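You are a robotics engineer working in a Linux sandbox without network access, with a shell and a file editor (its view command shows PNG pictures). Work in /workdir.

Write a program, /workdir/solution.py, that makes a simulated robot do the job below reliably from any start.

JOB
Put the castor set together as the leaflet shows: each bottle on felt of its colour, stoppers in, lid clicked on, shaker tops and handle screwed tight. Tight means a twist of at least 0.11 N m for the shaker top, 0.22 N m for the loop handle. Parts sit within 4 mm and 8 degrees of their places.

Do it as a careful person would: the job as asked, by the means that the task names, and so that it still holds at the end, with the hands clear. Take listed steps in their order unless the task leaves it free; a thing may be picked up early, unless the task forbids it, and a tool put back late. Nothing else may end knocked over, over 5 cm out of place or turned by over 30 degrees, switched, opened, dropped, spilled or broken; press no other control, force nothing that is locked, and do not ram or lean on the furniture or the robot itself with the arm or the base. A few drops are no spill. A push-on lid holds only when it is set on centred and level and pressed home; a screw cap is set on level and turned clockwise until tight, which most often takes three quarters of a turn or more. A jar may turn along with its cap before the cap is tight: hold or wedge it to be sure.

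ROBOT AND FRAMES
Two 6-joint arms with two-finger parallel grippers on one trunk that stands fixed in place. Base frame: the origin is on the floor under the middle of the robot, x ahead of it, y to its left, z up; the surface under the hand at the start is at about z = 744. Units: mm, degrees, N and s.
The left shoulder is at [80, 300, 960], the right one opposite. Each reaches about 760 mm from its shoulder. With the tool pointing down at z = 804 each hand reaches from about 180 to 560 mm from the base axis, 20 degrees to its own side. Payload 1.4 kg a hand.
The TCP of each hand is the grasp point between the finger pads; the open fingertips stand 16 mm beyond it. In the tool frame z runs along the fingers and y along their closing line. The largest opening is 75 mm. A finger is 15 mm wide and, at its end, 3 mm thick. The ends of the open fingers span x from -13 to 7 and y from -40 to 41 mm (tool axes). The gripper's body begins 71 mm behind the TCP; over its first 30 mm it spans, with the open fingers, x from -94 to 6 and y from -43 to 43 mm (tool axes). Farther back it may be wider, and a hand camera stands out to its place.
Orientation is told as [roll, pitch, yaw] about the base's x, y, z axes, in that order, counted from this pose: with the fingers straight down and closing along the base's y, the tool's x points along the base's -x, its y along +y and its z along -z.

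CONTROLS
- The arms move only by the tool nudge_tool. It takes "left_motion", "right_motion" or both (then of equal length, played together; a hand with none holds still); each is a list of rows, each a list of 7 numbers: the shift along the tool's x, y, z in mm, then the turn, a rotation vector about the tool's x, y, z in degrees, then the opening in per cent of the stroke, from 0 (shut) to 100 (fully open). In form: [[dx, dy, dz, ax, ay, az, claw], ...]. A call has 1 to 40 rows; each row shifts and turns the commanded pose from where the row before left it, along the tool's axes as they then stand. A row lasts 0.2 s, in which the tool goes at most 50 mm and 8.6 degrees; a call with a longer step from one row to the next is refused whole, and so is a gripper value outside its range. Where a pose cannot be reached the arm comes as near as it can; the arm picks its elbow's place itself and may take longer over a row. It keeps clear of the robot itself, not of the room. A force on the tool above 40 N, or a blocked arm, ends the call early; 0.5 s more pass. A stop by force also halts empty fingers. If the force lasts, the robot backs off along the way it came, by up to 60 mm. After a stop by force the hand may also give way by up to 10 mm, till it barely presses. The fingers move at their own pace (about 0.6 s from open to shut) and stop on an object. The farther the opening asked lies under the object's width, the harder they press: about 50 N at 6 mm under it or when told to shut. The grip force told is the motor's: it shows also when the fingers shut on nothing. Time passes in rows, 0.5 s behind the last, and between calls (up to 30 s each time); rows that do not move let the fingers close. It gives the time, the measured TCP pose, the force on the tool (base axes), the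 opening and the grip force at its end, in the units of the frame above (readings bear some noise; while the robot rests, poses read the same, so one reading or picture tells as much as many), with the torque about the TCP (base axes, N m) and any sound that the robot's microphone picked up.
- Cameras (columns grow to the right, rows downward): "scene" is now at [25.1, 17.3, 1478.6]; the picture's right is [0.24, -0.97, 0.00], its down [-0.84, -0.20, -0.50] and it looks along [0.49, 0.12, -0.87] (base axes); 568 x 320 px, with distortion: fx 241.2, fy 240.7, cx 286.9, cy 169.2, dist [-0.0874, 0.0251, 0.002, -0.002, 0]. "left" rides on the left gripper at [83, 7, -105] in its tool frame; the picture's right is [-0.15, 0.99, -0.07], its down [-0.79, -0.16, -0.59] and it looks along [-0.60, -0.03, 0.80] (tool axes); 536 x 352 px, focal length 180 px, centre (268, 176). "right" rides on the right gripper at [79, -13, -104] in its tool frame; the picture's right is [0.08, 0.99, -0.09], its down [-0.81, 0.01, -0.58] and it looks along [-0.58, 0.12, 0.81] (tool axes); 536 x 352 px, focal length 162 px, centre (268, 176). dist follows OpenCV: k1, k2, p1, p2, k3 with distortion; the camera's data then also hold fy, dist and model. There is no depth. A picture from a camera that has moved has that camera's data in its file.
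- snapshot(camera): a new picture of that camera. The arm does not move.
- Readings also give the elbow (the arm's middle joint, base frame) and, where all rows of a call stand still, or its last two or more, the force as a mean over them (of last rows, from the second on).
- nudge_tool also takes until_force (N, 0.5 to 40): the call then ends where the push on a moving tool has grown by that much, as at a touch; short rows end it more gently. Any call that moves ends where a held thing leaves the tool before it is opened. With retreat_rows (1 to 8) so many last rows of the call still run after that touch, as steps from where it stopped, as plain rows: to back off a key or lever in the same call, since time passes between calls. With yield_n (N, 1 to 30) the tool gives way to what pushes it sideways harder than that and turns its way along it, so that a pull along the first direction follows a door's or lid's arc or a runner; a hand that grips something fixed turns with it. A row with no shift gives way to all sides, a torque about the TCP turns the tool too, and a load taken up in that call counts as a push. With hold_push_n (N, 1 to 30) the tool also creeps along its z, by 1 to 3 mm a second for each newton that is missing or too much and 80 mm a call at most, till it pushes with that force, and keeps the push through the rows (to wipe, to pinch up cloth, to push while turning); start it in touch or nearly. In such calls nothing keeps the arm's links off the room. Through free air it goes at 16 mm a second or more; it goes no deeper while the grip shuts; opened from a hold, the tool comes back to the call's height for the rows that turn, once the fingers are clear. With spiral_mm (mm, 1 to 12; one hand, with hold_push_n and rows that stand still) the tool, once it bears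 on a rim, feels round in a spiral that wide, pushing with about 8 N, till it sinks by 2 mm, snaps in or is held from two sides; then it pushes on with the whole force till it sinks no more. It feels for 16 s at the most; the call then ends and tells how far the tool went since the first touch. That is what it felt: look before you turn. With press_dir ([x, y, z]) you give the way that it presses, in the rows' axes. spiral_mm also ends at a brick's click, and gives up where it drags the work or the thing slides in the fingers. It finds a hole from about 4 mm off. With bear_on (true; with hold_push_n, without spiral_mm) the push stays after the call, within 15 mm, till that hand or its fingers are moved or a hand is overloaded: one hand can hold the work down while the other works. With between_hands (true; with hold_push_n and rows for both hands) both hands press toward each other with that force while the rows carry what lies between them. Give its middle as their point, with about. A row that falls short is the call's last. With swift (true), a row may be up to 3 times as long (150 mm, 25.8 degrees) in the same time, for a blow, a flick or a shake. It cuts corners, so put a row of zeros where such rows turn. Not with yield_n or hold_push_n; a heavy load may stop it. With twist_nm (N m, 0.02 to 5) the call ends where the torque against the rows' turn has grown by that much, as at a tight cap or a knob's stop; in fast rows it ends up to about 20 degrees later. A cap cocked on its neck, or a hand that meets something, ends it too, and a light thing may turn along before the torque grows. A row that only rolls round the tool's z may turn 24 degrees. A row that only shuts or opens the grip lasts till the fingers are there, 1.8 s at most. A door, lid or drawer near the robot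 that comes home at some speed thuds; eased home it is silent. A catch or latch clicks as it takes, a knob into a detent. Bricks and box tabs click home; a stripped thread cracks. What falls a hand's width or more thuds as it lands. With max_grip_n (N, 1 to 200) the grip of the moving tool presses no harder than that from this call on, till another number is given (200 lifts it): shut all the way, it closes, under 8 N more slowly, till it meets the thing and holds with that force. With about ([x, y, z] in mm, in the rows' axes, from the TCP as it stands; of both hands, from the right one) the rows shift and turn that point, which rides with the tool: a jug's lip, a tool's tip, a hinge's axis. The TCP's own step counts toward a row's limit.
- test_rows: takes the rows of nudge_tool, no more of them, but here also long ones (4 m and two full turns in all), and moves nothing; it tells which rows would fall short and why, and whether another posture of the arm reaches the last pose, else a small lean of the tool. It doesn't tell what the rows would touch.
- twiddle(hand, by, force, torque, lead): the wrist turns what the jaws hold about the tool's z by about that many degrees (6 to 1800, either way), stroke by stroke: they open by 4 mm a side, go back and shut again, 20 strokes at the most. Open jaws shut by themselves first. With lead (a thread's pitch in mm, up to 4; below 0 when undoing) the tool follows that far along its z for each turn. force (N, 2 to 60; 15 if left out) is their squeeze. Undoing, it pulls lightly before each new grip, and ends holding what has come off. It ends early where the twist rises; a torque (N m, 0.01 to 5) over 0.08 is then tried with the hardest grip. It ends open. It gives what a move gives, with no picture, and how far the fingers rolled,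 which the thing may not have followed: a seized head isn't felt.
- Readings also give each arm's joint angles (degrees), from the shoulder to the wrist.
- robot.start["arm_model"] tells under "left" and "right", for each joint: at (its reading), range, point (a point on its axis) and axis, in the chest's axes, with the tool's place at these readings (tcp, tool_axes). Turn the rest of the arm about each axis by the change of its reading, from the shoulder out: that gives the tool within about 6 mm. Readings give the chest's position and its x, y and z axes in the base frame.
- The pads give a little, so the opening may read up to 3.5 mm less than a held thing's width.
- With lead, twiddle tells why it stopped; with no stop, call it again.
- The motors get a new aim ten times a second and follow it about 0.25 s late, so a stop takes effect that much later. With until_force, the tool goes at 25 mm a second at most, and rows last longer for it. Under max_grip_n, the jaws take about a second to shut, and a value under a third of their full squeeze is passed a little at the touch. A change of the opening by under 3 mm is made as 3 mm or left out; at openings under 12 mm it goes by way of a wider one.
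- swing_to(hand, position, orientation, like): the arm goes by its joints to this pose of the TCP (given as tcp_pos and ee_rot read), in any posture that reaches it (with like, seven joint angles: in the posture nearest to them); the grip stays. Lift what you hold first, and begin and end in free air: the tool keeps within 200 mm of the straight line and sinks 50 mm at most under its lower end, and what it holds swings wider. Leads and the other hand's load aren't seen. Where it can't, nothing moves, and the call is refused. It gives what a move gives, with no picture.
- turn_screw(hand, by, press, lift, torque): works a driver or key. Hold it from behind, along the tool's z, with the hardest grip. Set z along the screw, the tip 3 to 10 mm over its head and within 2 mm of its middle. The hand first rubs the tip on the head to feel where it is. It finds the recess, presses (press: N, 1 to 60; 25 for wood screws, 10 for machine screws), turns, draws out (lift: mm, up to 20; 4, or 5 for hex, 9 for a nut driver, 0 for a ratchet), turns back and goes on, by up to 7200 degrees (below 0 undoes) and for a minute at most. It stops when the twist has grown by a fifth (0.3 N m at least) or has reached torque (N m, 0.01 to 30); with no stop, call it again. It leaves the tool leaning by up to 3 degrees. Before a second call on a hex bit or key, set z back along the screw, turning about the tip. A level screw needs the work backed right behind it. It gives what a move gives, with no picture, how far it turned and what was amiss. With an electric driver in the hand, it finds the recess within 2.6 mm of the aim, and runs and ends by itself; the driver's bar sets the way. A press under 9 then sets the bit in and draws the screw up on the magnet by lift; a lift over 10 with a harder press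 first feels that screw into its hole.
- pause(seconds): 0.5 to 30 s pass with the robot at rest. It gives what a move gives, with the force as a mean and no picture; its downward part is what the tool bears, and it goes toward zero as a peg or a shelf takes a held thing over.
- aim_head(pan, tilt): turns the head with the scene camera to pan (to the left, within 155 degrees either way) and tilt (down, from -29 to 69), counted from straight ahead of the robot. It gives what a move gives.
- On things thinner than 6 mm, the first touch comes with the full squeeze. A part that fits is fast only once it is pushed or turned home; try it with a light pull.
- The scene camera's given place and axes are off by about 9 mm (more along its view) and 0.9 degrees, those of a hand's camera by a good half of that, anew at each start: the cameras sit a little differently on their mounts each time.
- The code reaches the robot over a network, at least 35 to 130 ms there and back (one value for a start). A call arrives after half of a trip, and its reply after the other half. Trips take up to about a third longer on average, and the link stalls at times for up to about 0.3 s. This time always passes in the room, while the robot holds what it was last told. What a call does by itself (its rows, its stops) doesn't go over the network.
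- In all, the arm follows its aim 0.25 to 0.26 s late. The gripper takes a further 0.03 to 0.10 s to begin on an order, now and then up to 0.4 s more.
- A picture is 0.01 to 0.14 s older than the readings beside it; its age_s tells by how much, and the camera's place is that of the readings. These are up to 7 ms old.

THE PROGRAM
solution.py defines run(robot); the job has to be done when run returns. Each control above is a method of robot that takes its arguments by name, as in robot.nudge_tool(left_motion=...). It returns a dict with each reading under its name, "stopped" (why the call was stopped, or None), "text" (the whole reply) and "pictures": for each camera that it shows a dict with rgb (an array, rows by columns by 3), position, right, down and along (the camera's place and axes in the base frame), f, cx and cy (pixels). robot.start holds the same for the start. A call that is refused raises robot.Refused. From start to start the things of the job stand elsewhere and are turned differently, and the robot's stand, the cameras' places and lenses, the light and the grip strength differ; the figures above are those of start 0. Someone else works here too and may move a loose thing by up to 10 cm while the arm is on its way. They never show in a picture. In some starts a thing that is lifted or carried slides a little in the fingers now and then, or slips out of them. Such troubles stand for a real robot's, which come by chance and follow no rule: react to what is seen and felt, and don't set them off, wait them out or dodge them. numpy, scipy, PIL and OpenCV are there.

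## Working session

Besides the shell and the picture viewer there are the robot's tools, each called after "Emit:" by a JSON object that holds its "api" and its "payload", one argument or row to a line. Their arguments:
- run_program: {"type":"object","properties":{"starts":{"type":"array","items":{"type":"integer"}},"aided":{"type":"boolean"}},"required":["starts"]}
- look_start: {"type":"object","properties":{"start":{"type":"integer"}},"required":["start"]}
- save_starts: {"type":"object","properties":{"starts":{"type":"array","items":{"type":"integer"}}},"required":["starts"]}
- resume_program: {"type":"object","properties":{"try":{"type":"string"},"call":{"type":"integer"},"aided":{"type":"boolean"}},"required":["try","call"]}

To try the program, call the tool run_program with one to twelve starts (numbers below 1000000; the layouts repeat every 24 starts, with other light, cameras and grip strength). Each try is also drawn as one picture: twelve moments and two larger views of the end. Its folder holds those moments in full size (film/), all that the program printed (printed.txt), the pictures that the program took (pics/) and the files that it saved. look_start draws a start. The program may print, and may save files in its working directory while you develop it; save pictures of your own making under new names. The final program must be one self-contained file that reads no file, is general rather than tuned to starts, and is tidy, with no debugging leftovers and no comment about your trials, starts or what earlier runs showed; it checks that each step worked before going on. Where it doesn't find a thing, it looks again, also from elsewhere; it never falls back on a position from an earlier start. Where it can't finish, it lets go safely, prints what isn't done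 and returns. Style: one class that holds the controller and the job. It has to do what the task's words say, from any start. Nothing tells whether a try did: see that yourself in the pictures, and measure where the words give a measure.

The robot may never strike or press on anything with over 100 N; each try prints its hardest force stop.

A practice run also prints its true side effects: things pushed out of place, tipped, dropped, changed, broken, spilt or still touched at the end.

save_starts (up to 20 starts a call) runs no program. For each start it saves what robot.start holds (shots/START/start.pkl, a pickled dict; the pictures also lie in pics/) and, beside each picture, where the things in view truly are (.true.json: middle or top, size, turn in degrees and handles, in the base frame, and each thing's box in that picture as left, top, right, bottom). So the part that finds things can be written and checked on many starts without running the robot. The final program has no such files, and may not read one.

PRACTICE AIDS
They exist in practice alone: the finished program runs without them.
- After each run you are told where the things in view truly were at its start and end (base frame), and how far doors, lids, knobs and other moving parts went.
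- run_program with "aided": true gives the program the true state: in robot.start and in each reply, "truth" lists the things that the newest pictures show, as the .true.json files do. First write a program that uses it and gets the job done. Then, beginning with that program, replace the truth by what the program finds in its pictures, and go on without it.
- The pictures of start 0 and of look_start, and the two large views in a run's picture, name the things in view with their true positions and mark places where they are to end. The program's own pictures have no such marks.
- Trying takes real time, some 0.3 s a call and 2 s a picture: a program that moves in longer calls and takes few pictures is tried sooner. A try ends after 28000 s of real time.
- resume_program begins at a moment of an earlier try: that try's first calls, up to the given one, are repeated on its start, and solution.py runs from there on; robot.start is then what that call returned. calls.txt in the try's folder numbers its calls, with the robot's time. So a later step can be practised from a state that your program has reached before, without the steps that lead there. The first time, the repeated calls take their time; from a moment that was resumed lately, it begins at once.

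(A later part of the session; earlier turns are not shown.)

```bash
cd /workdir && cat src/q_hand.py
```

```text
    # ------------------------------------------------------------ taking and setting down

    def grasp(self, arm, thing, tool, width):
        """Brings a hovering hand to a tool pose and closes it on a part of that width."""
        for back, within in ((22, 2.5), (0, 1.5)):
            pose = tool @ pose_of([0, 0, -back])
            self.glide(arm, pose, 6)
            if (length(apply(tool_now(arm), PAD) - apply(pose, PAD)) > 16
                    or length(self.settle(arm, pose, within=within, tries=4)[:3]) > 3 * within):
                raise RuntimeError("the hand does not get to the %s" % thing.name)
        self.bear(arm, still=0)
        self.set_claw(arm, 0)
        if abs(arm.opening + 1 - width) > 4.5:
            self.set_claw(arm, max(width, arm.opening) + 15)
            raise RuntimeError("the fingers missed the %s" % thing.name)

    def seize(self, thing, choice):
        """Grips a part where it is known to be; returns the arm."""
        choice.arm.claw = min(choice.width + 15, FULL_OPENING)
        self.travel(choice.arm, choice.tool @ HOVER)
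        self.grasp(choice.arm, thing, choice.tool, choice.width)
        return choice.arm

    def take(self, thing, choice):
        """Lifts a part, after making sure where it is."""
        arm, grip = choice.arm, inverse(rigid(thing.pose)) @ choice.tool
        arm.claw = min(choice.width + 15, FULL_OPENING)
        if not self.refit(self.inspect(arm, apply(choice.tool, PAD), choice.tool @ HOVER), thing):
            self.lose(thing)
        tool = rigid(thing.pose) @ grip                   # the hand follows the part's place and heading only
        turn = turn_of(tool[:3, :3] @ choice.tool[:3, :3].T)
        self.grasp(arm, thing, turned(tool, -turn * [1, 1, 0], apply(tool, PAD)), choice.width)
        grip = inverse(tool_now(arm)) @ thing.pose
        axis = unit(grip[:3, 2])
        between = grip[:3, 3] + axis * (axis @ (PAD - grip[:3, 3]))
        if abs(axis[1]) < 0.15 and abs(between[1]) < 10:  # the pads centre and straighten what they close on
            grip = shifted(turned(grip, turn_between(axis, unit(axis * [1, 0, 1])), between), [0, -between[1], 0])
        arm.held, arm.grip, arm.width = thing, grip, arm.opening
        self.sounds, thing.twists, thing.fast = "", [IDLE_TWIST] * 4, False
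        expect_weight(arm, WAYS[thing.kind].weight * self.scale ** 3)
        tool = tool_now(arm)
        self.glide(arm, shifted(tool, UP * LIFT), 6)
        if tool_now(arm)[2, 3] < tool[2, 3] + LIFT / 3:
            self.glide(arm, tool, 6, free=False)
            self.release(arm)
            raise RuntimeError("the %s does not come free" % thing.name)
        self.check_grip(arm, [self.look(arm)])

    def carried(self, arm):
        """The pose of the held part."""
        arm.held.pose = tool_now(arm) @ arm.grip
        return arm.held.pose

    def check_grip(self, arm, views, doubted=False):
        arm.grip = fit_in_hand(views, arm.held.kind, arm.grip, doubted).pose
        if abs(arm.opening - arm.width) > 6:
            raise RuntimeError("the %s has shifted in the fingers" % arm.held.name)

    def check_swing(self, arm):
        """Returns whether a held part has swung in the fingers.

        The hand's own camera cannot tell that from a slide, so the other hand looks from the side.
        """
        thing, other, tool = arm.held, self.arms[OTHER[arm.hand]], tool_now(arm)
        middle = middle_of(thing.kind, self.carried(arm))
        stops = self.viewpoints(other, middle, joints_now(other), 2, 50 + thing.shape.height / 2,
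                                self.floor(arm) - 20, tool[:3, 1])
        views = self.visit(other, stops)
        self.park(other)
        if not views:
            return False
        axes, lean, roll = grip_freedom(thing.kind, arm.grip)
        covers = self.around(middle) + [Record(shape=Record(pieces=hand_pieces(arm.opening)), pose=tool)]
        steady, swung = (fit_shape(views, thing.shape, thing.pose, reach, covers, apply(tool, PAD),
                                   tool[:3, :3] @ axes, 0.01)
                         for reach in ([5, 5, 10], [8, 5, 12, lean, 20, roll]))
        if swung.score < 1.1 * steady.score + 0.02 or length(swung.step[3:6]) < 3:
            return False
        slide = swung.step[:3] - np.clip(swung.step[:3], -1.5, 1.5)   # the two arms disagree by about that much
        arm.grip = shifted(turned(arm.grip, axes @ swung.step[3:6], PAD), axes @ slide * [1, 0, 1])
        return True

    def tool_for(self, arm, goal, tool):
        """The tool pose near a planned one that gives the held part the goal's place and axis."""
        pose = tool @ arm.grip
        tool = turned(tool, turn_between(unit(pose[:3, 2]), unit(goal[:3, 2])), pose[:3, 3])
        if arm.held.kind == "frame":
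            tool = turned(tool, UP * wrap(heading(goal[:3, 0]) - heading((tool @ arm.grip)[:3, 0]), 72), pose[:3, 3])
        return shifted(tool, goal[:3, 3] - pose[:3, 3])

    def lower(self, arm, tool, force):
        """Goes down towards a tool pose until something bears that force; returns the height that is left."""
        left = tool_now(arm)[2, 3] - tool[2, 3]
        while left > 9 and force < 5:
            self.glide(arm, shifted(tool, UP * (left - 7)), 4, free=False, still=0)
            before, left = left, tool_now(arm)[2, 3] - tool[2, 3]
            if before - left < 2:
                break
        return self.press(arm, tool, force)

    def probe(self, arm, tool, depth, force):
        """Sets the held part just over a seat of that depth and lowers it; returns the height that is left."""
        q = solve_joints(arm, shifted(tool, UP * depth), -3)
        if np.isnan(q[0]):
            raise RuntimeError("a pose is out of reach")
        q[1] += 3.5 / tool_jacobian(arm, q)[2, 1]
        above = tool_at(arm, q)
        self.glide(arm, shifted(above, UP * 4), 5)
        self.settle(arm, above, arm.grip[:3, 3], 0.6, fresh=True)
        self.carried(arm)
        self.dip(arm, tool_now(arm)[2, 3] - tool[2, 3] - depth + 3)
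        left = self.lower(arm, tool, min(force, 9))
        lowest = -7
        if force > 9 and lowest < left < depth - 2.5:     # the arm bends under a hard push
            left, lowest = self.press(arm, tool, force, 9), -12
        beside = left < lowest or length(apply(tool_now(arm), PAD)[:2] - apply(tool, PAD)[:2]) > 7.5
        self.bear(arm)
        return depth if beside else left

    def find_felt(self, arm, tool):
        """Moves a bottle that stands on the rim of its felt around the column; the frame turns along."""
        frame, way = self.things["frame"], WAYS[arm.held.kind]
        askew = wrap(heading(frame.pose[:3, 0]) - heading(self.things["stand"].pose[:3, 0]), 72)
        for pose in frame.pose @ spins(vec(-3, 3, -6, 6, 0) * np.copysign(1, askew)):
            frame.pose = pose
            if self.probe(arm, self.tool_for(arm, self.goal_of(arm.held), tool), 5, way.press) < way.short:
                return True
        return False

    def insert(self, arm, tool, offsets):
        """Lowers the held part into its seat; where it catches on the rim, it is tried a little to each side."""
        thing, way = arm.held, WAYS[arm.held.kind]
        depth = way.depth * self.scale
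        if thing.kind in THREADS:                         # these seats are so shallow that the rim is felt first
            aside = THREADS[thing.kind].rim * tool[:3, 1]
            tool = shifted(tool, UP * (self.probe(arm, shifted(tool, aside), depth, way.press) - depth))
        for offset in offsets:
            left = self.probe(arm, shifted(tool, offset), depth, way.press)
            if left < way.short * self.scale:
                if thing.kind not in THREADS or self.start_thread(arm, thing):
                    return True
            elif thing.kind in BOTTLES and left < 10:
                return self.find_felt(arm, tool) or offsets is WIDE_PROBES
        return False

    def seat(self, arm, planned):
        """Puts the held part on what it goes on, after a close look at both."""
        thing = arm.held
        base, depth = self.things[STEPS[thing.name]], WAYS[thing.kind].depth * self.scale
        for offsets in (NEAR_PROBES, WIDE_PROBES):
            goal = self.goal_of(thing)
            over = shifted(self.tool_for(arm, goal, planned), UP * (depth + LIFT - 5))
            views = self.inspect(arm, goal[:3, 3] + UP * depth, over)
            self.check_grip(arm, views, self.check_swing(arm) or offsets is WIDE_PROBES)
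            self.refit_base(views, base)
            if self.insert(arm, self.tool_for(arm, self.goal_of(thing), planned), offsets):
                self.release(arm)
                thing.pose = pose_of(self.goal_of(thing)[:3, 3], plumb(thing.pose)[:3, :3])
                return
            self.glide(arm, over)
        raise RuntimeError("the %s does not go into its seat" % thing.name)

    def release(self, arm):
        """Opens the hand and draws it back."""
        if arm.held:
            self.carried(arm)
        expect_weight(arm, 0)
        self.bear(arm, still=0)
        self.set_claw(arm, arm.opening + 13)
        arm.held = None
        self.glide(arm, tool_now(arm) @ HOVER)

    def carry(self, thing, early=False):
        """Brings a part to its place, or to where it can be taken anew on the way there."""
        goal = self.goal_of(thing)
        take, put, stop = self.plan_carry(thing, goal, early)
        arm = take.arm
        self.take(thing, take)
        if stop is goal:
            self.seat(arm, put.tool)
        else:
            self.set_down(arm, self.tool_for(arm, stop, put.tool))
        self.review(arm, thing)

    def put_away(self, arm):
        """Sets what a hand holds on a free part of the table."""
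        thing = arm.held
        self.carried(arm)
        rests = np.array([rigid(pose) for pose in self.resting_poses(thing)]).reshape(-1, 1, 4, 4)
        tools = (rests @ spins(np.arange(ROUND) * 360 / ROUND) @ inverse(rigid(arm.grip))).reshape(-1, 4, 4)
        costs = self.rate_poses(arm, tools, arm.opening + 13, LIFT, self.obstacles(arm))
        if not (costs < np.inf).any():
            raise RuntimeError("there is no free place for the %s" % thing.name)
        self.set_down(arm, tools[costs.argmin()])

    def set_down(self, arm, tool):
        self.travel(arm, shifted(tool, UP * (LIFT - 5)))
        self.lower(arm, tool, 3)
        thing = arm.held
        self.release(arm)
        thing.pose[2, 3] = (tool @ arm.grip)[2, 3]
        if upright(thing.pose):
            thing.pose = plumb(thing.pose)

    def straighten(self, thing):
        """Rights a bottle that leans in its ring; it is taken by its topmost part."""
        obstacles = {hand: self.obstacles(arm, thing, self.things[STEPS[thing.name]])
                     for hand, arm in self.arms.items()}
        choice = min(self.rate_grips(thing, thing.pose, 0, ROUND, obstacles), key=lambda choice: choice.cost)
        if choice.cost == np.inf:
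            raise RuntimeError("no grip rights the %s" % thing.name)
        arm = self.seize(thing, choice)
        change = turned(np.eye(4), turn_between(unit(thing.pose[:3, 2]), UP), self.ring_of(thing))
        self.glide(arm, change @ tool_now(arm), 4, free=False)
        self.release(arm)
        thing.pose = change @ thing.pose
        self.review(arm, thing)

    def review(self, arm, thing):
        """Sees where a part has come to rest."""
        stops = self.viewpoints(arm, middle_of(thing.kind, thing.pose), joints_now(arm), 1, 60 + thing.shape.height / 2)
        views = [self.look(arm)] + self.visit(arm, stops)
        if not self.refit(views, thing):
            self.lose(thing)
```

```bash
cd /workdir && cat src/p_plan.py src/s_job.py
```

```text
    # ------------------------------------------------------------ choosing grips

    def rate_poses(self, arm, poses, opening, rise, obstacles):
        """The cost of each tool pose, with the hand's way to it and a rise from it; infinite where that fails."""
        paths = solve_joints(arm, np.array([poses, poses @ pose_of(HOVER[:3, 3] / 2), poses @ HOVER,
                                            shifted(poses, UP * rise)]), 3)
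        paths[:, np.isnan(paths).any((0, -1))] = np.nan
        graze = (self.table + 0.5 - poses[..., 2, 3]
                 - (poses[..., 2, :3] @ np.vstack(hand_pieces(opening)[:4]).T).min(-1))
        paths[:, graze > 3] = np.nan
        room = self.clearance(arm, paths, obstacles, opening).min(0)
        spare = np.minimum(paths - arm.cal[:6] - arm.limits[:, 0], arm.limits[:, 1] - paths + arm.cal[:6]).min((0, -1))
        tilt, roll = np.degrees([np.arctan2(-poses[..., 2, 0], -poses[..., 2, 2]), poses[..., 2, 1]])
        cost = (40 / np.clip(room, 1, 16) + 20 / np.minimum(spare, 25) + np.abs(paths[0, ..., 5]) / 120
                + ((tilt - 8) / 35) ** 2 + (roll / 12) ** 2 + 8 * np.maximum(graze, 0))
        return np.where(room > 1, cost, np.inf)

    def rate_grips(self, thing, pose, rise, symmetry, obstacles):
        """For each arm and each grip, the cost and the tool's pose of holding a part where a pose has it."""
        choices, frames = [], rigid(pose) @ spins(np.arange(symmetry) * 360 / symmetry)
        for (hand, arm), (width, risk, grips) in itertools.product(
                self.arms.items(), grip_sites(thing.kind, self.scale)):
            poses = frames[:, None] @ grips
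            cost = risk + self.rate_poses(arm, poses, width + 14, rise, obstacles[hand])
            choices += [Record(arm=arm, width=width, risk=risk, tool=poses[best, i], cost=cost[best, i])
                        for i, best in enumerate(cost.argmin(0))]
        return choices

    def resting_poses(self, thing):
        """Poses on free parts of the table, handy for the arms, in which a part can be set down."""
        lying = not upright(thing.pose) or thing.kind == "handle"
        size = max(thing.shape.radius, lying * thing.shape.height / 2) * self.scale
        spots = free_spots(self.table_spots(15, size), map(skin_now, self.known(thing)), size + 20)
        gaps = cKDTree(np.vstack([skin_now(x)[:, :2] for x in self.known(thing)])).query(spots[:, :2])[0] - size
        far = np.array([length(spots[:, :2] - arm.points[0, :2]) for arm in self.arms.values()])
        poses = [] if thing.kind == "handle" else [np.eye(4)]
        poses += list(spins(np.arange(0.0, 360, 45)) @ lying_pose(thing.kind)) * lying
        poses = [np.diag([self.scale] * 3 + [1]) @ shifted(p, -middle_of(thing.kind, p) * [1, 1, 0]) for p in poses]
        chosen = {i for reach in (*far, far.max(0))
                  for i in peaks(spots, 2 * np.minimum(gaps, 70) - np.abs(reach - 380), 2, 70)}
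        return [shifted(pose, spots[i]) for i in sorted(chosen) for pose in poses]

    def plan_carry(self, thing, goal, early=False):
        """The first leg of the best way to bring a part to its goal: take, put and the part's pose then.

        Where no grip serves both ends well, the part is set down on the way and taken anew.
        An early leg is made while the stand is empty, and ends where the filled stand will not be in the way.
        """
        way, stops = WAYS[thing.kind], [thing.pose, goal]
        now, obstacles = ({hand: self.obstacles(arm, thing, more=more) for hand, arm in self.arms.items()}
                          for more in ([], self.filling() if early else []))
        choices = [self.rate_grips(thing, thing.pose, LIFT, way.symmetry, now),
                   self.rate_grips(thing, goal, way.depth + LIFT, ROUND if thing.kind == "handle" else way.symmetry,
                                   obstacles if thing.kind == "handle" else now)]
        if early or (min(take.cost + 2 * put.cost for take, put in zip(*choices))
                     > 2 * min(put.cost for put in choices[1]) + 12):
            stops += self.resting_poses(thing)
            choices += [self.rate_grips(thing, pose, LIFT, way.symmetry, obstacles) for pose in stops[2:]]
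        costs = np.array([[choice.cost for choice in row] for row in choices])
        costs[1] = 2 * costs[1] + [6 * choice.risk for choice in choices[1]]
        if thing.kind == "handle":                        # under a hand that leans back, the camera loses its foot
            costs[1] += [14 * (choice.tool[2, 0] > 0.4) for choice in choices[1]]
        costs[0] += self.random.uniform(0, 2 * max(thing.tries - 2, 0), costs.shape[1])   # late tries vary the grip
        legs = np.array([(row + costs).min(1) for row in costs]) + 3
        if early:
            legs[0, 1] = legs[1, 0] = np.inf
        stop = dijkstra(legs, indices=1, return_predecessors=True)[1][0]
        if stop < 0:
            raise RuntimeError("no grip brings the %s to its place" % thing.name)
        grip = (costs[0] + costs[stop]).argmin()
        return choices[0][grip], choices[stop][grip], stops[stop]

    def filling(self):
        """The surfaces of the five bottles once they are in the stand."""
        return [apply(self.goal_of(self.things[name]), SHAPES["bottle"].skin)
                for name in STEPS if name.split()[0] in SEATS]

    def will_be_hidden(self, thing):
        """Whether a part will be much harder to take when the stand is filled."""
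        now, later = (min(choice.cost for choice in self.rate_grips(
            thing, thing.pose, LIFT, WAYS[thing.kind].symmetry,
            {hand: self.obstacles(arm, *self.known(self.things["holder"]), more=more)
             for hand, arm in self.arms.items()}))
            for more in ([], self.filling()))
        return later > now + 8

    def plan_stroke(self, thing):
        """The best grip on a part that has been set on, and how far it can be turned clockwise from there."""
        step, tilts, plans = 7.5, np.arange(0.0, 91, 10), []
        turns = np.arange(0, 360, step)
        if thing.kind == "handle":                        # by the loop's faces or across it
            tips, widths = LOOP * self.scale - 8, {0: LOOP_WIRE, 90: LOOP_WIDTH, 180: LOOP_WIRE, 270: LOOP_WIDTH}
        elif thing.kind == "lid":                         # by the knob, so that the fingertips bear on the dome
            tips, widths = KNOB * self.scale, dict.fromkeys(turns, KNOB_WIDTH)
        else:                                             # a top now has free air under its rim
            tips = -2 if thing.kind == "top" else WAYS[thing.kind].tips * self.scale
            widths = dict.fromkeys(turns, WAYS[thing.kind].width)
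        frame = pose_of(thing.pose[:3, 3], rotation(UP * heading(thing.pose[:3, 0])))
        poses = (frame @ grips_about(tips, tilts, -turns)).reshape(len(tilts), -1, 4, 4)
        for arm, width in itertools.product(self.arms.values(), set(widths.values())):
            costs = self.rate_poses(arm, poses, width * self.scale + 14, 0, self.obstacles(arm, thing))
            for i, j in zip(*np.nonzero(costs < np.inf)):
                if widths.get(turns[j]) == width:
                    worth = (turns if thing.kind in THREADS else 1) / (np.maximum.accumulate(np.roll(costs[i], -j)) + 6)
                    plans.append(Record(arm=arm, width=width * self.scale, tool=poses[i, j],
                                        turn=turns[worth.argmax()], worth=worth.max()))
        if not any(plan.worth for plan in plans):
            raise RuntimeError("no grip fastens the %s" % thing.name)
        return max(plans, key=lambda plan: plan.worth)

    def ring_of(self, thing):
        """The middle of the ring that holds a bottle, or the bottle of a cap; None for other parts."""
        for name in (thing.name, STEPS[thing.name]):
            if name.split()[0] in SEATS:
                return apply(self.goal_of(self.things[name]), UP * 33)
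        return None

    def goal_of(self, thing):
        """The pose in which a part is set on what it goes on."""
        base = self.things[STEPS[thing.name]]
        base = base.pose if base.done or base.name not in STEPS else self.goal_of(base)
        yaw = heading(self.things["stand"].pose[:3, 0])   # the felts tell which of the frame's like rings is meant
        axes = rotation(UP * (yaw + wrap(heading(base[:3, 0]) - yaw, 72))) * self.scale
        return pose_of(base[:3, 3] + axes @ (SEATS.get(thing.name.split()[0], 0) + UP * WAYS[thing.kind].seat), axes)

    # ------------------------------------------------------------ the job

    def in_place(self, thing):
        off = (thing.pose - self.goal_of(thing))[:3, 3]
        return (upright(thing.pose) and length(off[:2]) < (12 if thing.fast else 6)
                and -14 < off[2] < (10 if thing.kind == "stopper" else 5))

    def advance(self, thing):
        """Takes a step on from whatever state its part is in."""
        for part in [self.things["stand"], thing] + [part for part in self.lost() if not part.tries]:
            if part.pose is None:
                part.tries = max(part.tries, 1)
                self.search(part)
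        for arm in self.arms.values():
            if arm.held:
                self.put_away(arm)
        for part in self.known() if thing.kind == "frame" and thing.tries < 4 else ():
            if part.kind in ("stopper", "top", "lid", "handle") and self.will_be_hidden(part):
                self.carry(part, early=True)
        if upright(thing.pose) and lean_of(thing.pose) > 7 and self.ring_of(thing) is not None:
            self.straighten(thing)
        if not self.in_place(thing):
            self.carry(thing)
        if self.in_place(thing):
            if thing.kind in THREADS and not self.is_home(thing):
                self.screw(thing)
            elif thing.kind in ("stopper", "lid") and not thing.fast:
                self.push_home(thing)
            thing.fast = thing.done = True

    def get_clear(self, arm):
        """Takes a hand out from between the things after a mishap."""
        tool = tool_now(arm)
        if self.clearance(arm, joints_now(arm)[None], self.obstacles(arm), arm.opening, cargo_of(arm))[0] < 10:
            with contextlib.suppress(*self.mishaps):
                if arm.held:
                    self.glide(arm, shifted(tool, UP * LIFT), 5)
                else:
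                    self.release(arm)

    def assemble(self):
        """Does the steps that are still open in the leaflet's order, each in several tries if need be."""
        while True:
            thing = next((thing for thing in self.undone() if thing.tries < TRIES
                          and (thing.kind == "frame" or self.things[STEPS[thing.name]].done)), None)
            if thing is None:
                return
            thing.tries += 1
            try:
                self.advance(thing)
            except self.mishaps as mishap:
                print("Trying again: %s." % mishap)
                for arm in self.arms.values():
                    self.get_clear(arm)
                if thing.pose is not None and all(arm.held is not thing for arm in self.arms.values()):
                    self.forget(thing)

    def undone(self):
        return [self.things[name] for name in STEPS if not self.things[name].done]

    def check_set(self):
        """Looks the whole set over; a topmost part that is not seen in its place is open again."""
        views = self.views_about(self.things["stand"].pose[:3, 3])
        self.follow_stand(views)
        for thing in self.known():
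            if thing.done and thing.name not in STEPS.values():
                if not (self.refit(views, thing, False) and self.in_place(thing)):
                    self.forget(thing)

    def withdraw(self):
        """Sets down whatever is still held and takes both arms away from the table."""
        for arm, action in itertools.product(self.arms.values(), (self.put_away, self.park)):
            with contextlib.suppress(*self.mishaps):
                if arm.held or action == self.park:
                    action(arm)

    def run(self):
        try:
            self.survey()
            self.take_stock()
            self.assemble()
            if not self.undone():
                self.check_set()
                self.assemble()
        except self.mishaps as failure:
            print("Giving up: %s." % failure)
        self.withdraw()
        names = [thing.name for thing in self.undone()]
        print("Not done: %s." % ", ".join(names) if names else "The castor set is assembled.")
```

```bash
cd /workdir && cat src/d_shapes.py src/g_parts.py src/r_fasten.py
```

```text
# ---------------------------------------------------------------- the parts' shapes
# A shape has convex pieces, which fill its space; its outline is drawn from solids and wires.

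MAP_STEP = 2.0
WORK_AREA = ((210, -520), (830, 660))
LEAFLET = (420, 315)
TABLE_DEPTH = 450.0                                       # how far the table reaches in front of the leaflet
LOOP, LOOP_WIDTH, LOOP_WIRE = 112.0, 51.2, 7.6            # the handle's loop: height of its middle, and size
STEM, STEM_WIDTH = 35.0, 12.5                             # the handle's stem
KNOB, KNOB_WIDTH = 21.5, 13.0                             # the lid's knob
SOCKETS = (vec(-70, 0, 0), vec(-10, 0, 0))
SEATS = {name: 55 * bearing(72.0 * i) for i, name in enumerate(("yellow", "red", "white", "blue", "green"))}


def circle(radius, z, centre=(0, 0, 0), count=24):
    return bearing(np.arange(count) * 360 / count) * radius + UP * z + centre


def hoop(section, centre=(0, 0, 0), count=48):
    """A round wire whose cross-section has the given (radius, height) corners."""
    return np.stack([circle(r, z, centre, count) for r, z in section], 1)


def hoop_pieces(wire):
    return [np.vstack([wire[i - 4], wire[i]]) for i in range(0, len(wire), 4)]


def lathe(profile, centre=(0, 0, 0)):
    """Convex pieces of a turned body; the profile lists (radius, height) from the foot up."""
    return [np.vstack([circle(*low, centre), circle(*high, centre)]) for low, high in zip(profile, profile[1:])]


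def box(*spans):
    return np.array(list(itertools.product(*spans)), float)


def spread(area, step, z):
    """A level grid over an area given by its lower and upper corner."""
    return box(*[np.arange(low, high + 1e-6, step) for low, high in zip(*area)], [z])


def skin_of(pieces, spacing=3.0):
    """Points that cover the surface of convex pieces."""
    points = []
    for piece in pieces:
        for corners in piece[ConvexHull(piece, qhull_options="QJ").simplices]:
            n = int(length(corners - np.roll(corners, 1, 0)).max() / spacing) + 1
            a, b = np.triu_indices(n + 1)
            points.append(np.c_[a, b - a, n - b] @ corners / n)
    return thinned(np.vstack(points), spacing)


def thinned(points, spacing):
    return points[np.unique(np.floor(points / spacing) @ [1, 1e3, 1e6], return_index=True)[1]]


def make_shape(profile, wires=(), more=(), solids=None):
    pieces = lathe(profile) + list(more)
    skin = skin_of(pieces)
    return Record(pieces=pieces, solids=lathe(profile) if solids is None else solids, wires=list(wires), skin=skin,
                  profile=np.array(profile, float), height=skin[:, 2].max(), radius=length(skin[:, :2]).max())


def joined(shapes, poses):
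    """The outline of several shapes as one."""
    return Record(solids=[apply(pose, solid) for shape, pose in zip(shapes, poses) for solid in shape.solids],
                  wires=[apply(pose, wire) for shape, pose in zip(shapes, poses) for wire in shape.wires])


def frame_shape():
    rings = [hoop([(20.3, 0), (20.3, 7.2), (24.2, 8.7), (24.2, 0)], seat) for seat in SEATS.values()]
    tops = [ring[:, 1:3] for ring in rings]
    spokes = [np.linspace(seat * 0.26, seat * 0.55, 8)[:, None] + np.cross(UP, unit(seat)) * [[3.2], [-3.2]] + UP * 7
              for seat in SEATS.values()]
    return make_shape([(13.5, 0), (13.5, 8), (11.7, 16), (12, 27.3)], tops + spokes + [hoop([(4.5, 26)], count=16),
                      hoop([(12, 27)], count=24)], [piece for ring in rings for piece in hoop_pieces(ring)])


def stand_shape():
    column = [(14, 15), (7, 26), (10, 34), (8, 39), (12, 43), (12, 45), (3.8, 45.1), (3.8, 83)]
    plate = [(90, 0), (90, 7), (85, 15)]
    felts = [hoop([(19.5, 20.7)], seat) for seat in SEATS.values()]
    rims = [lathe([(23.5, 15), (22, 23)], seat)[0] for seat in SEATS.values()]
    return make_shape(column, felts + [hoop(plate[1:], count=96)], lathe(plate) + rims, lathe(column)[-3:])


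def holder_shape():
    board = box((-100, 100), (-30, 30), (0, 12))
    sockets = [lathe([(11, 12), (11, 28)], at)[0] for at in SOCKETS]
    return make_shape([(1, 0), (1, 12)], [hoop([(6.8, 28)], at, 32) for at in SOCKETS],
                      [board, box((57, 63), (-3, 3), (12, 22))] + sockets, [board[1::2]])


def handle_shape():
    section = circle(LOOP_WIRE / 2, 0, count=8)[:, :2] + [(LOOP_WIDTH - LOOP_WIRE) / 2, 0]
    loop = hoop(section)[..., [0, 2, 1]] + UP * LOOP
    return make_shape([(12, 0), (12, 13), (7, 16), (6, 48), (11, 58), (11, 69), (5.5, 80), (4.5, 88)], [loop],
                      hoop_pieces(loop))


SHAPES = {
    "stand": stand_shape(),
    "frame": frame_shape(),
    "bottle": make_shape([(19, 0), (19, 58), (10, 86), (10, 104)], [hoop([(6.5, 104)])]),
    "shaker": make_shape([(19, 0), (19, 60), (12, 72), (12, 90)], [hoop([(8.5, 90)])]),
    "jar": make_shape([(19, 0), (19, 60), (15, 65), (15, 82)], [hoop([(12, 82)])]),
    "stopper": make_shape([(6, 0), (6.5, 14), (9.8, 15), (9.8, 19), (7, 22), (11, 27), (10.5, 38), (4.5, 45)]),
    "top": make_shape([(15.7, 0), (15.5, 13), (14.3, 17), (11, 20.5), (6, 23)]),
    "lid": make_shape([(19, 0), (18.5, 13.5), (15, 18), (3, 22), (6.5, 27.5), (2.5, 33)], [hoop([(18.3, 13.5)])]),
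    "handle": handle_shape(),
    "holder": holder_shape(),
}


# ---------------------------------------------------------------- how the parts are handled

PAD = vec(-2, 0, 9)                                       # middle of the finger pads' ends, in the tool's frame
HOVER = pose_of([0, 0, -45])                              # where the hand comes from and goes to
LIFT = 25.0
NEAR_PROBES = np.vstack([np.zeros(3), circle(2.0, 0, count=6)])
WIDE_PROBES = np.vstack([np.zeros(3), circle(4.2, 0, count=12), NEAR_PROBES[1:]])
# pitch and travel of a thread; rim: how far aside the part surely stays on top of it; rows: how many rows of a stroke
# lie between two readings of the twist; press: the push (N) while turning;
# tight: the twist (N m, with a margin) that is asked for, as the mean of so many readings.
THREADS = {"top": Record(pitch=1.7, travel=5.3, rim=5.5, rows=6, press=15, tight=0.165, readings=4),
           "handle": Record(pitch=1.3, travel=6.3, rim=7.5, rows=3, press=2, tight=0.36, readings=1)}
IDLE_TWIST = 0.1                                          # what the arm's friction adds to a reading of the twist
STROKE_STEP = 3.75
TRIES = 9
CLEARLY = 1.3                                             # evidence that leaves no doubt about a sighting
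ROUND = 24                                                # a round part is tried in so many turns
PARTS = {"stand": "stand", "frame": "frame", "holder": "holder", "yellow bottle": "bottle", "red bottle": "bottle",
         "blue jar": "jar", "white shaker": "shaker", "green shaker": "shaker", "handle": "handle", "lid": "lid",
         "top 1": "top", "top 2": "top", "stopper 1": "stopper", "stopper 2": "stopper"}
# What goes on what, in the leaflet's order.
STEPS = {"frame": "stand", "yellow bottle": "frame", "red bottle": "frame", "blue jar": "frame",
         "white shaker": "frame", "green shaker": "frame", "stopper 1": "yellow bottle", "stopper 2": "red bottle",
         "top 1": "white shaker", "top 2": "green shaker", "lid": "blue jar", "handle": "frame"}
BOTTLES = ("bottle", "shaker", "jar")
# Kinds that look alike are searched for together; the larger come first.
LOOKALIKES = [("frame",), ("holder",), BOTTLES, ("handle",), ("lid", "top", "stopper")]
# symmetry: like turns about its axis; least_score: edge agreement that counts as seen; weight in N;
# tips: the fingertips' height over its foot; width: its width there; seat: its foot's height over the foot of
# what it goes on; depth: how far it goes in to get there; short: how far above that it may stop;
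# press: the force (N) that sets it on.
WAYS = {kind: Record(**dict(zip("symmetry least_score weight tips width seat depth short press".split(), values)))
        for kind, values in {
            "stand": (1, 0.25, 11.0, 50, 8, 0, 0, 0, 0),
            "holder": (1, 0.3, 0, 0, 0, 0, 0, 0, 0),
            "frame": (5, 0.22, 3.5, 14, 24, 45.5, 38, 6, 4),
            "bottle": (ROUND, 0.15, 1.1, 87, 20, -29.5, 38, 3, 4),
            "shaker": (ROUND, 0.18, 1.1, 73, 24, -29.5, 38, 3, 4),
            "jar": (ROUND, 0.18, 1.1, 66, 30, -29.5, 38, 3, 4),
            "stopper": (ROUND, 0.16, 0.3, 23, 22, 89, 15, 6, 23),
            "top": (ROUND, 0.3, 0.3, 3.5, 31, 85.3, 4.7, 2.4, 4),
            "lid": (ROUND, 0.3, 0.3, 3.5, 38, 71.5, 10.5, 5, 22),
            "handle": (2, 0.28, 1.0, 53, 22, 34.2, 3.3, 1.7, 4)}.items()}


def rigid(pose):
    return pose_of(pose[:3, 3], orthonormal(pose[:3, :3]))


def plumb(pose):
    return pose_of(pose[:3, 3], rotation(turn_between(unit(pose[:3, 2]), UP)) @ pose[:3, :3])


def lean_of(pose):
    return np.degrees(np.arctan2(length(pose[:2, 2]), pose[2, 2]))


def upright(pose):
    return lean_of(pose) < 35


def middle_of(kind, pose):
    return apply(pose, UP * SHAPES[kind].height / 2)


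def spins(angles):
    return pose_of(np.zeros(3), rotation(np.multiply.outer(angles, UP)))


def lying_pose(kind):
    """How a part of scale 1 lies on its side at the origin."""
    shape = SHAPES[kind]
    height, radius, tilt = (LOOP, 9.3, 91.7) if kind == "handle" else (shape.height / 2, shape.radius, 90)
    return pose_of(UP * radius, rotation([tilt, 0, 0])) @ pose_of(-UP * height)


def net_twists(thing):
    """The twists that were read while a part was turned, less what they read while it ran freely."""
    twists = np.array(thing.twists)
    return twists - np.median(twists[twists < 2 * IDLE_TWIST])


def grips_about(tips, tilts, azimuths):
    """Tool poses about an upright axis, by tilt and azimuth, whose fingertips reach down to a height."""
    tilt, azimuth = box(tilts, azimuths).T
    axes = tool_axes(azimuth, tilt)
    return pose_of((tips + np.abs(axes[:, 2]) @ [8, 0, 7])[:, None] * UP - axes @ PAD, axes)


@functools.lru_cache(None)
def grip_sites(kind, scale):
    """The places by which a part can be carried: its width there, a cost, and the tool poses in the part's frame."""
    way, tilts = WAYS[kind], np.r_[-60:131:10, 35, 44, 47, 53, 56, 125].astype(float)
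    azimuths = np.linspace(0, 360 / way.symmetry, round(ROUND / way.symmetry), endpoint=False)
    sites = [(way.width * scale, 0, grips_about(way.tips * scale, tilts, azimuths))]
    if kind == "handle":                                  # by its bulb, by the wall of its loop, or by its stem
        wall = 1.35 * LOOP_WIRE * scale
        ring = pose_of(UP * LOOP * scale, rotation([-90, 0, 0])) @ grips_about(
            -6.5, range(-20, 61, 10), range(0, 360, 15))
        sides = pose_of(np.outer([1, -1], [0, (LOOP_WIDTH * scale - wall) / 2, 0]))
        across = tool_axes(*box(range(0, 180, 5), (80, 90, 100)).T)
        sites = [(sites[0][0], 0, sites[0][2] @ pose_of([0, 0, -3])), (wall, 8, np.vstack(ring @ sides[:, None])),
                 (STEM_WIDTH * scale, 12, pose_of(UP * STEM * scale, across) @ pose_of([1, 0, -12]))]
    skin, free = cKDTree(SHAPES[kind].skin * scale), []
    for width, cost, poses in sites:
        balls = gripper_balls(width + 12)
        gaps = [[(skin.query(apply(pose, balls[:, :3] + back * HOVER[:3, 3]))[0] - balls[:, 3]).min()
                 for back in (0, 0.3, 0.6)] for pose in poses]
        free.append((width, cost, poses[np.min(gaps, 1) > 2.5]))
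    return free


    # ------------------------------------------------------------ fastening

    def arc(self, arm, thing, turn):
        """Tool poses, one per row, that turn a part clockwise about its upright axis."""
        return turned(tool_now(arm), np.multiply.outer(np.arange(0, turn + 1, STROKE_STEP), -UP), thing.pose[:3, 3])

    def start_thread(self, arm, thing):
        """Turns a part that has just been set on as far as the grip allows.  Returns whether it can be let go."""
        self.carried(arm)
        poses = self.arc(arm, thing, 200)
        costs = self.rate_poses(arm, poses, arm.opening + 13, 0, self.obstacles(arm))
        path = solve_joints(arm, poses[:max(np.cumprod(costs < max(15, costs[0] + 2)).sum(), 1)], -3)
        self.follow(arm, path, 1, 6, False)
        if thing.kind != "handle":
            return True
        tool = tool_now(arm)                              # the handle would topple unless a light pull shows it fast
        self.glide(arm, shifted(tool, UP * 12), 4, free=False)
        thing.fast = tool_now(arm)[2, 3] < tool[2, 3] + 5
        if thing.fast:
            self.glide(arm, tool, 4, free=False)
        else:
            self.follow(arm, path[::-1] + joints_now(arm) - path[-1])
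        return thing.fast

    def rethread(self, arm, thing):
        """Lifts a gripped top that has slid down past its thread, and sets it on again."""
        tool = tool_now(arm)
        self.glide(arm, shifted(tool, UP * 9), 3, free=False)
        thing.pose[2, 3] += self.press(arm, tool, WAYS[thing.kind].press)

    def stroke(self, arm, thing, turn):
        """Turns a gripped part clockwise.  Pressing down, harder as it tightens, keeps a shaker from turning along."""
        thread, poses = THREADS[thing.kind], self.arc(arm, thing, turn)
        path = [q for q in solve_joints(arm, poses[1:], -3) if not np.isnan(q[0])]
        self.bear(arm, thread.press)
        while path and not self.is_home(thing):
            snug = net_twists(thing) > 0.1
            rows = thread.rows // 2 if snug[-2:].any() else thread.rows
            if not self.follow(arm, path[:rows], 1, thread.press * min(1 + snug.sum() / 20, 1.4), False):
                break
            path = path[rows:]
            thing.twists.append(self.reading[arm.hand + "_wrist_torque"][2])
        turn = wrap(heading(poses[0, :3, 1]) - heading(tool_now(arm)[:3, 1]) - turn / 2) + turn / 2
        thing.pose = shifted(turned(thing.pose, -UP * turn, thing.pose[:3, 3]),
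                             -UP * thread.pitch * self.scale * turn / 360)

    def screw(self, thing):
        """Turns a part stroke by stroke until it is tight, or until it has had more turns than its thread holds."""
        thread, seat = THREADS[thing.kind], self.goal_of(thing)[:3, 3]
        left = 1.4 * 360 * thread.travel / thread.pitch
        while left > 0 and not self.is_home(thing):
            thing.pose[:3, 3] = np.clip(thing.pose[:3, 3], seat - UP * thread.travel * self.scale, seat)
            plan = self.plan_stroke(thing)
            arm = self.seize(thing, plan)
            self.stroke(arm, thing, plan.turn)
            left -= plan.turn
            if left <= 0 and thing.kind == "top" and not self.is_home(thing):
                self.rethread(arm, thing)
            self.release(arm)
        if not self.is_home(thing):
            thing.tries += 2
            raise RuntimeError("the %s does not get tight" % thing.name)

    def is_home(self, thing):
        if thing.kind in THREADS:
            return net_twists(thing)[-THREADS[thing.kind].readings:].mean() > THREADS[thing.kind].tight
        if thing.kind == "lid":
            return "heard: snap" in self.sounds
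        return thing.pose[2, 3] < self.goal_of(thing)[2, 3] + 2.5

    def push_home(self, thing):
        for force in (28, 34):
            if not self.is_home(thing):
                arm = self.seize(thing, self.plan_stroke(thing))
                self.press(arm, shifted(tool_now(arm), UP * (self.goal_of(thing) - thing.pose)[2, 3]), force)
                self.release(arm)
                self.review(arm, thing)
        if not self.is_home(thing):
            raise RuntimeError("the %s does not go home" % thing.name)
```

```bash
cd /workdir && cat src/m_control.py; cat dev/part.py; cat dev/scene.py; cat dev/a34.py
```

```text
class CastorJob:
    """Controls both arms and does the job.  A step that cannot go on raises RuntimeError."""

    def __init__(self, robot):
        self.robot = robot
        self.mishaps = (RuntimeError, ValueError, robot.Refused)
        self.arms = {hand: make_arm(robot.start, hand) for hand in HANDS}
        self.reading = robot.start
        self.sounds = ""
        self.random = np.random.default_rng(1)
        self.table, self.scale = 744.0, 1.0
        self.things = {name: Record(name=name, kind=kind, shape=SHAPES[kind], pose=None, last_pose=None,
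                                    fast=False, done=False, tries=0, twists=[IDLE_TWIST] * 4)
                       for name, kind in PARTS.items()}
        self.views = []
        self.back = vec(-1, 0, 0, -500)
        self.scenery = skin_of([box((100, 178), (-520, 520), (790, 895))] + [
            lathe([(55, -20), (55, 90)], arm.points[0])[0] for arm in self.arms.values()], 12)

    # ------------------------------------------------------------ moving the arms

    def note(self, reading):
        self.reading = reading
        self.sounds += reading["text"]
        for arm in self.arms.values():
            arm.motors, arm.opening = read_motors(arm, reading), reading[arm.hand + "_grip_width"]

    def drive(self, arm, aims, still=0):
        """Gives the motors one aim per row.  Returns False if the robot cut the motion short."""
        rows = []
        for arm.aim in aims:
            start, end = arm.command, chain(arm, arm.aim)[0]
            step = inverse(start) @ end
            count = int(max(length(step[:3, 3]) / 49, length(turn_of(step[:3, :3])) / 8.5)) + 1
            for pose in blend(start, end, np.arange(1, count + 1) / count):
                step = inverse(arm.command) @ pose
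                shift, turn = step[:3, 3].round(1), turn_of(step[:3, :3]).round(2)   # the robot takes them no finer
                arm.command = arm.command @ pose_of(shift, rotation(turn))
                rows.append([*shift, *turn])
        rows = [[*map(float, row), float(100 * arm.claw / FULL_OPENING)] for row in rows + [[0] * 6] * still]
        whole = True
        while rows and whole:
            self.note(self.robot.nudge_tool(**{arm.hand + "_motion": rows[:40]}))
            rows = rows[40:]
            if self.reading["stopped"] or any(word in self.reading["text"] for word in ("out of reach", "would meet")):
                self.take_command()
                whole = False
        if arm.held and arm.opening < 4:
            self.carried(arm)[2, 3] = self.table
            thing, arm.held = arm.held, None
            expect_weight(arm, 0)
            self.lose(thing, "has slipped out of the fingers")
        return whole

    def take_command(self):
        """Makes the commanded poses known again after the robot has changed them."""
        for hand, arm in self.arms.items():
            arm.aim, arm.command = arm.motors.copy(), read_pose(self.reading, hand)
            self.note(self.robot.swing_to(hand=hand, position=self.reading[hand + "_tcp_pos"],
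                                          orientation=self.reading[hand + "_ee_rot"]))

    def follow(self, arm, path, still=2, force=0.0, free=True):
        """Moves through link angles, one set per row, with each motor leading by its friction."""
        aims, reached, run = [], joints_now(arm), np.zeros(6)
        for q in path:
            moves = np.abs(q - reached) > np.where(arm.way * (q - reached) > 0, 0.03, 0.15)
            way = np.where(moves, np.sign(q - reached), arm.way)
            run = run * (way == arm.way) + moves * np.abs(q - reached)
            arm.way, reached = way, np.where(moves, q, reached)
            lead = way * friction(arm, q) * np.where(run > 0, 1, HOLDING_LEAD)
            aims.append(aim_for(arm, q, lead + (push_lag(arm, q, -UP * force, PAD) if force else 0)))
        doubt = min(np.abs(path[-1] - joints_now(arm)).max() / 20, 1)
        arm.lag_doubt += doubt * np.diag(np.r_[np.full(6, 0.04), 0.04, 0.1, 0.1, 0.1, 0.05, 0.05, 0] ** 2)
        done = self.drive(arm, aims, still)
        if done and free and still:
            learn_lags(arm, run > RUN_UP)
        return done

    def glide(self, arm, goal, speed=8.0, **options):
        """Moves the tool along a straight line, at about that many mm per row."""
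        now = tool_now(arm)
        far = max(length(goal[:3, 3] - now[:3, 3]), 3 * length(turn_of(goal[:3, :3] @ now[:3, :3].T)))
        path = solve_joints(arm, blend(now, goal, eased(far / speed)), -3)
        if np.isnan(path).any():
            raise RuntimeError("a pose is out of reach")
        return self.follow(arm, path, **options)

    def settle(self, arm, goal, local=PAD, within=1.0, tries=7, fresh=False):
        """Brings a point of the tool to within so many mm sideways of where the goal has it.

        A sticking joint makes no small steps, so the joints that are off back away and come again.
        """
        q = solve_joints(arm, goal, -3)
        if np.isnan(q[0]):
            raise RuntimeError("a pose is out of reach")
        jac = tool_jacobian(arm, q, local)
        step, allowed = run_up(jac), vec(within, within, within + 0.7, 1.2, 1.2, 1.2)
        for attempt in range(tries):
            now = joints_now(arm)
            off = sum(group * (length(jac @ ((q - now) * group) / allowed) > 1 or fresh and not attempt)
                      for group in (PITCH_JOINTS, ~PITCH_JOINTS)) > 0
            if not off.any():
                break
            arm.way = np.where(off, np.sign(step), arm.way)
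            lead = arm.way * friction(arm, q)
            aims = [aim_for(arm, np.where(off, q - step * back, now), lead * np.where(off, side, HOLDING_LEAD))
                    for back, side in ((1, -1), (1, -1), (1, 1), (0, 1))]
            if self.drive(arm, aims, 2):
                learn_lags(arm, off)
        return jac @ (q - joints_now(arm))

    def bear(self, arm, force=0.0, still=1):
        """Presses down with a force without moving; with none, the arm rests on its friction."""
        q = joints_now(arm)
        aim = aim_for(arm, q, push_lag(arm, q, -UP * force, PAD) + self.holding_lead(arm) * ~PITCH_JOINTS)
        self.drive(arm, np.linspace(arm.aim, aim, 2 + int(force / 8))[1:], still)

    def holding_lead(self, arm):
        return HOLDING_LEAD * arm.way * friction(arm, arm.motors)

    def dip(self, arm, depth):
        """Lowers the tool by the shoulder alone, which keeps it on its line."""
        q, lead = joints_now(arm), self.holding_lead(arm)
        rate = tool_jacobian(arm, q)[2, 1]
        q[1] -= depth / rate
        for extra in (0.1, 0.5, 1.0):
            arm.way[1], lead[1] = 1, friction(arm, q)[1] + extra
            if not self.drive(arm, [aim_for(arm, q, lead)], 1) or (joints_now(arm)[1] - q[1]) * rate < 1:
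                break

    def press(self, arm, tool, force, push=2.0):
        """Pushes down along the upright through a tool pose, harder while nothing gives; returns the height left."""
        left = tool_now(arm)[2, 3] - tool[2, 3]
        while push < force + 3 and left > -7 and "heard: snap" not in self.sounds:
            q, lower = solve_joints(arm, shifted(tool, np.outer([left, left - 1], UP)), -3)
            if np.isnan(q + lower).any() or length(apply(tool_now(arm), PAD)[:2] - apply(tool, PAD)[:2]) > 8:
                break
            arm.way = np.where(PITCH_JOINTS, np.sign(lower - q), arm.way)
            lead = arm.way * friction(arm, q) * PRESSING_LEAD + push_lag(arm, q, -UP * min(push, force), PAD)
            if not self.drive(arm, [aim_for(arm, q, lead)]):
                break
            before, left = left, tool_now(arm)[2, 3] - tool[2, 3]
            push += 3 * (before - left < 0.8)
        return left

    def set_claw(self, arm, opening):
        arm.claw = float(np.clip(opening, 0, FULL_OPENING))
        self.drive(arm, [], 2)

    # ------------------------------------------------------------ keeping clear

    def obstacles(self, arm, *without, more=()):
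        """All that an arm could touch; the other arm gives way to it unless that holds something."""
        other = self.arms[OTHER[arm.hand]]
        centres, radii = arm_balls(other, (joints_now(other) if other.held else PARKED)[None], other.opening)
        shell = unit(box(*[(-1, -0.3, 0.3, 1)] * 3))
        clouds = [skin_now(thing) for thing in self.known(arm.held, *without)]
        clouds += [apply(thing.last_pose, thing.shape.skin) for thing in self.lost()]
        return cKDTree(np.vstack(clouds + [*more, self.scenery,
                                           *(centres[0, :, None] + radii[:, None, None] * shell)[radii > 9]]))

    def clearance(self, arm, path, obstacles, opening, cargo=()):
        """Room around the arm at each set of link angles; -1000 where these are out of reach."""
        room = np.full(path.shape[:-1], -1000.0)
        valid = ~np.isnan(path[..., 0])
        if valid.any():
            centres, radii = arm_balls(arm, path[valid], opening, cargo)
            gaps = np.minimum(obstacles.query(centres, 1, 0.05, distance_upper_bound=70)[0],
                              centres[..., 2] - self.table + TABLE_LEEWAY)
            room[valid] = (gaps - radii).min(1)
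        return room

    def floor(self, arm):
        """The height above which an arm meets no loose part, wherever that has got to."""
        return 10 + max(self.table + thing.shape.height * self.scale if thing.pose is None
                        else skin_now(thing)[:, 2].max()
                        for thing in self.things.values() if not thing.done and thing is not arm.held)

    def waypoints(self, arm, q, more):
        """Link angles above and beside a given set, through which a way may lead; some more are drawn at random."""
        inwards = -bearing(q[0] * arm.axes[0, 2])
        shifts = np.vstack([DETOURS, self.random.uniform([10, -40, -90], [190, 130, 90], (more, 3))])
        nodes = solve_joints(arm, shifted(tool_at(arm, q), shifts @ [UP, inwards, np.cross(UP, inwards)]))
        return np.vstack([nodes[~np.isnan(nodes[:, 0])], np.r_[q[0], PARKED[1:]]])

    def find_route(self, arm, goal, more, caution):
        """Corner points, as link angles, of the shortest free way to the goal, if there is one."""
        ends, opening = np.array([joints_now(arm), goal]), arm.opening if arm.held else arm.claw
        obstacles, cargo = self.obstacles(arm), cargo_of(arm)
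        nodes = np.vstack([self.waypoints(arm, q, more) for q in ends])
        nodes = np.vstack([ends, nodes[self.clearance(arm, nodes, obstacles, opening, cargo) > 10 * caution]])
        tips = tool_at(arm, ends)[:, :3, 3]
        room = np.minimum(self.clearance(arm, ends, obstacles, opening, cargo), 14 * caution)
        cost = length((nodes[:, None] - nodes) * SWING) + 3
        floor, risk, checked = self.floor(arm), 0.4 if len(self.known()) == len(PARTS) else 2, set()
        while len(checked) < 300:
            before, route = dijkstra(cost, indices=0, return_predecessors=True)[1], [1]
            if before[1] < 0:
                break
            while route[0]:
                route.insert(0, before[route[0]])
            if checked >= set(zip(route, route[1:])):
                return nodes[route]
            leg = min(set(zip(route, route[1:])) - checked)
            checked.add(leg)
            path = np.linspace(*nodes[list(leg)], int(cost[leg] / 1.7) + 2)
            way = tool_at(arm, path)[:, :3, 3]
            needed = (room - 2 + 0.3 * caution * np.maximum(length(way[:, None] - tips) - 25, 0)).min(1)
            centres, radii = arm_balls(arm, path[1:], opening, cargo)
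            # Loose things may have been moved, so ways that pass over all of them are preferred.
            cost[leg] += risk * length(np.diff(way[:, :2], axis=0))[(centres[..., 2] - radii).min(1) < floor].sum()
            if (self.clearance(arm, path, obstacles, opening, cargo) < np.minimum(needed, 28 * caution)).any():
                cost[leg] = cost[leg[::-1]] = np.inf
        return None

    def travel(self, arm, goal, still=3, needed=True):
        """Takes the arm to link angles or a tool pose, around whatever is in the way."""
        other = self.arms[OTHER[arm.hand]]
        if goal is not PARKED and not other.held:
            self.park(other)
        goal = goal if goal.ndim == 1 else solve_joints(arm, goal, 0)
        routes = (self.find_route(arm, goal, *effort) for effort in ((0, 1), (24, 0.7), (24, 0.3))
                  if not np.isnan(goal[0]))
        corners = next((route for route in routes if route is not None), None)
        if corners is None:
            if needed:
                raise RuntimeError("there is no free way for the %s arm" % arm.hand)
            return False
        path = np.vstack([a + (b - a) * eased(length((b - a) * SWING) / 5)[:, None]
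                          for a, b in zip(corners, corners[1:])])
        if not self.follow(arm, path, still):
            self.follow(arm, path[length(path - joints_now(arm)).argmin()::-1][:4])
            raise RuntimeError("the %s arm was stopped on its way" % arm.hand)
        return True

    def park(self, arm):
        if np.abs(joints_now(arm) - PARKED).max() > 6:
            self.travel(arm, PARKED, 0)

def main(robot): CAP[0]=560;Dev(Tap(robot)).run()
from fake import *
def scene(k):
    s=CastorJob(Fake(k));T=truth(k);st=T[0];s.scale=st['size'][0]/180;s.table=st['foot_top_z'][0]
    if os.path.exists(f'/workdir/dev/sv/d{k}.pkl'):
        d=pickle.load(open(f'/workdir/dev/sv/d{k}.pkl','rb'));s.leaflet,s.back,s.scenery=d['leaflet'],d['back'],d['scenery']
    else:
        d=None;foot=vec(max(760,st['centre'][0]+230),st['centre'][1],s.table);s.leaflet=foot+box((-230,230),(-10,315),(-4,0))@np.array([[0,1,0],[.4,0,.92],[-.92,0,.4]]);s.back=vec(-1,0,0,30-foot[0]);s.scenery=np.vstack([s.scenery,skin_of([s.leaflet],5)])
    for t in T:
        n=NAMES.get(t['name']);c=[x for x in s.things.values() if x.name.split()[0]==n and x.pose is None]
        if not c: continue
        x=c[0];x.pose=pose_of([*t['centre'][:2],t['foot_top_z'][0]],rotation(UP*(t['yaw']+dict(stand=54,frame=-18).get(n,0)))*s.scale)
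        if n=='handle':
            R=rotation(UP*t['yaw'])@rotation([t['tilt'],0,0])*s.scale;x.pose=pose_of(t['centre']-R@UP*69,R)
            if d: x.pose=shifted(d['things']['handle'].pose,t['centre']-apply(d['things']['handle'].pose,UP*69))
    return s
def tilt(P): return round(np.degrees(np.arctan2(-P[2,0],-P[2,2])))
def upto(k,name):
    s=scene(k)
    for n in STEPS:
        if n==name: return s
        s.things[n].pose=s.goal_of(s.things[n]);s.things[n].done=True
        if 'top' in n: s.things[n].pose[2,3]-=5.3*s.scale
def plan(s,mark=None):
    im=np.full((380,560,3),255,np.uint8)
    def dots(P,c):
        u=np.c_[(620-P[:,1])/2,(820-P[:,0])/2].astype(int);u=u[(u>=0).all(1)&(u<[560,380]).all(1)];im[u[:,1],u[:,0]]=c
    dots(s.scenery,(150,150,150))
    for t in s.known(): dots(skin_now(t),(255,0,0) if t.name==mark else (0,0,255) if t.shape.height>60 else (0,140,0))
    return im
from scene import *
for k in map(int,sys.argv[2:]):
    s=scene(k);t0=time.time();out=[];st=s.things['stand'];d=min((a.points[0]-st.pose[:3,3])*[1,1,0] for a in [min(s.arms.values(),key=lambda a:length((a.points[0]-st.pose[:3,3])[:2]))])
    st.pose=shifted(st.pose,unit(d)*np.clip(length(d)-470,0,float(sys.argv[1])))
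    for n in list(STEPS)[6:]:
        t=s.things[n]
        if t.pose is not None and s.will_be_hidden(t):
            try: a,b,t.pose=s.plan_carry(t,s.goal_of(t),True);out.append('EARLY %s %d %d'%(n,a.cost,b.cost))
            except RuntimeError: out.append('EARLY FAIL '+n)
    for n in STEPS:
        t=s.things[n];g=s.goal_of(t);o=n[0]+':'
        try:
            for i in range(4):
                if t.pose is None: o+='?';break
                a,b,p=s.plan_carry(t,g);o+='%s%d%s'%(a.arm.hand[0],tilt(a.tool),'!%d'%a.cost if a.cost>12 else '')+('/%d'%tilt(b.tool) if n=='handle' else '')+('o' if a.width>45 else '');t.pose=p
                if p is g: o+='(%d)'%b.cost if b.cost>8 else '';break
                o+='>'
        except RuntimeError: o+='FAIL'
        t.pose=g;t.done=True
        if t.kind in('top','handle'):
          try:
            for i in range(1+(n=='handle')):
                p=s.plan_stroke(t);o+='[%s%d %d]'%(p.arm.hand[0],tilt(p.tool),p.turn);t.pose=t.pose@spins(-p.turn)
          except RuntimeError: o+='[FAIL]'
        out.append(o)
    print(k,round(length(d)),*[o for o in out if o[0]=='h' or any(c in o for c in'!F>(E') or o[0]=='t' and o[o.index('[')+2]>'3'],round(time.time()-t0))
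```

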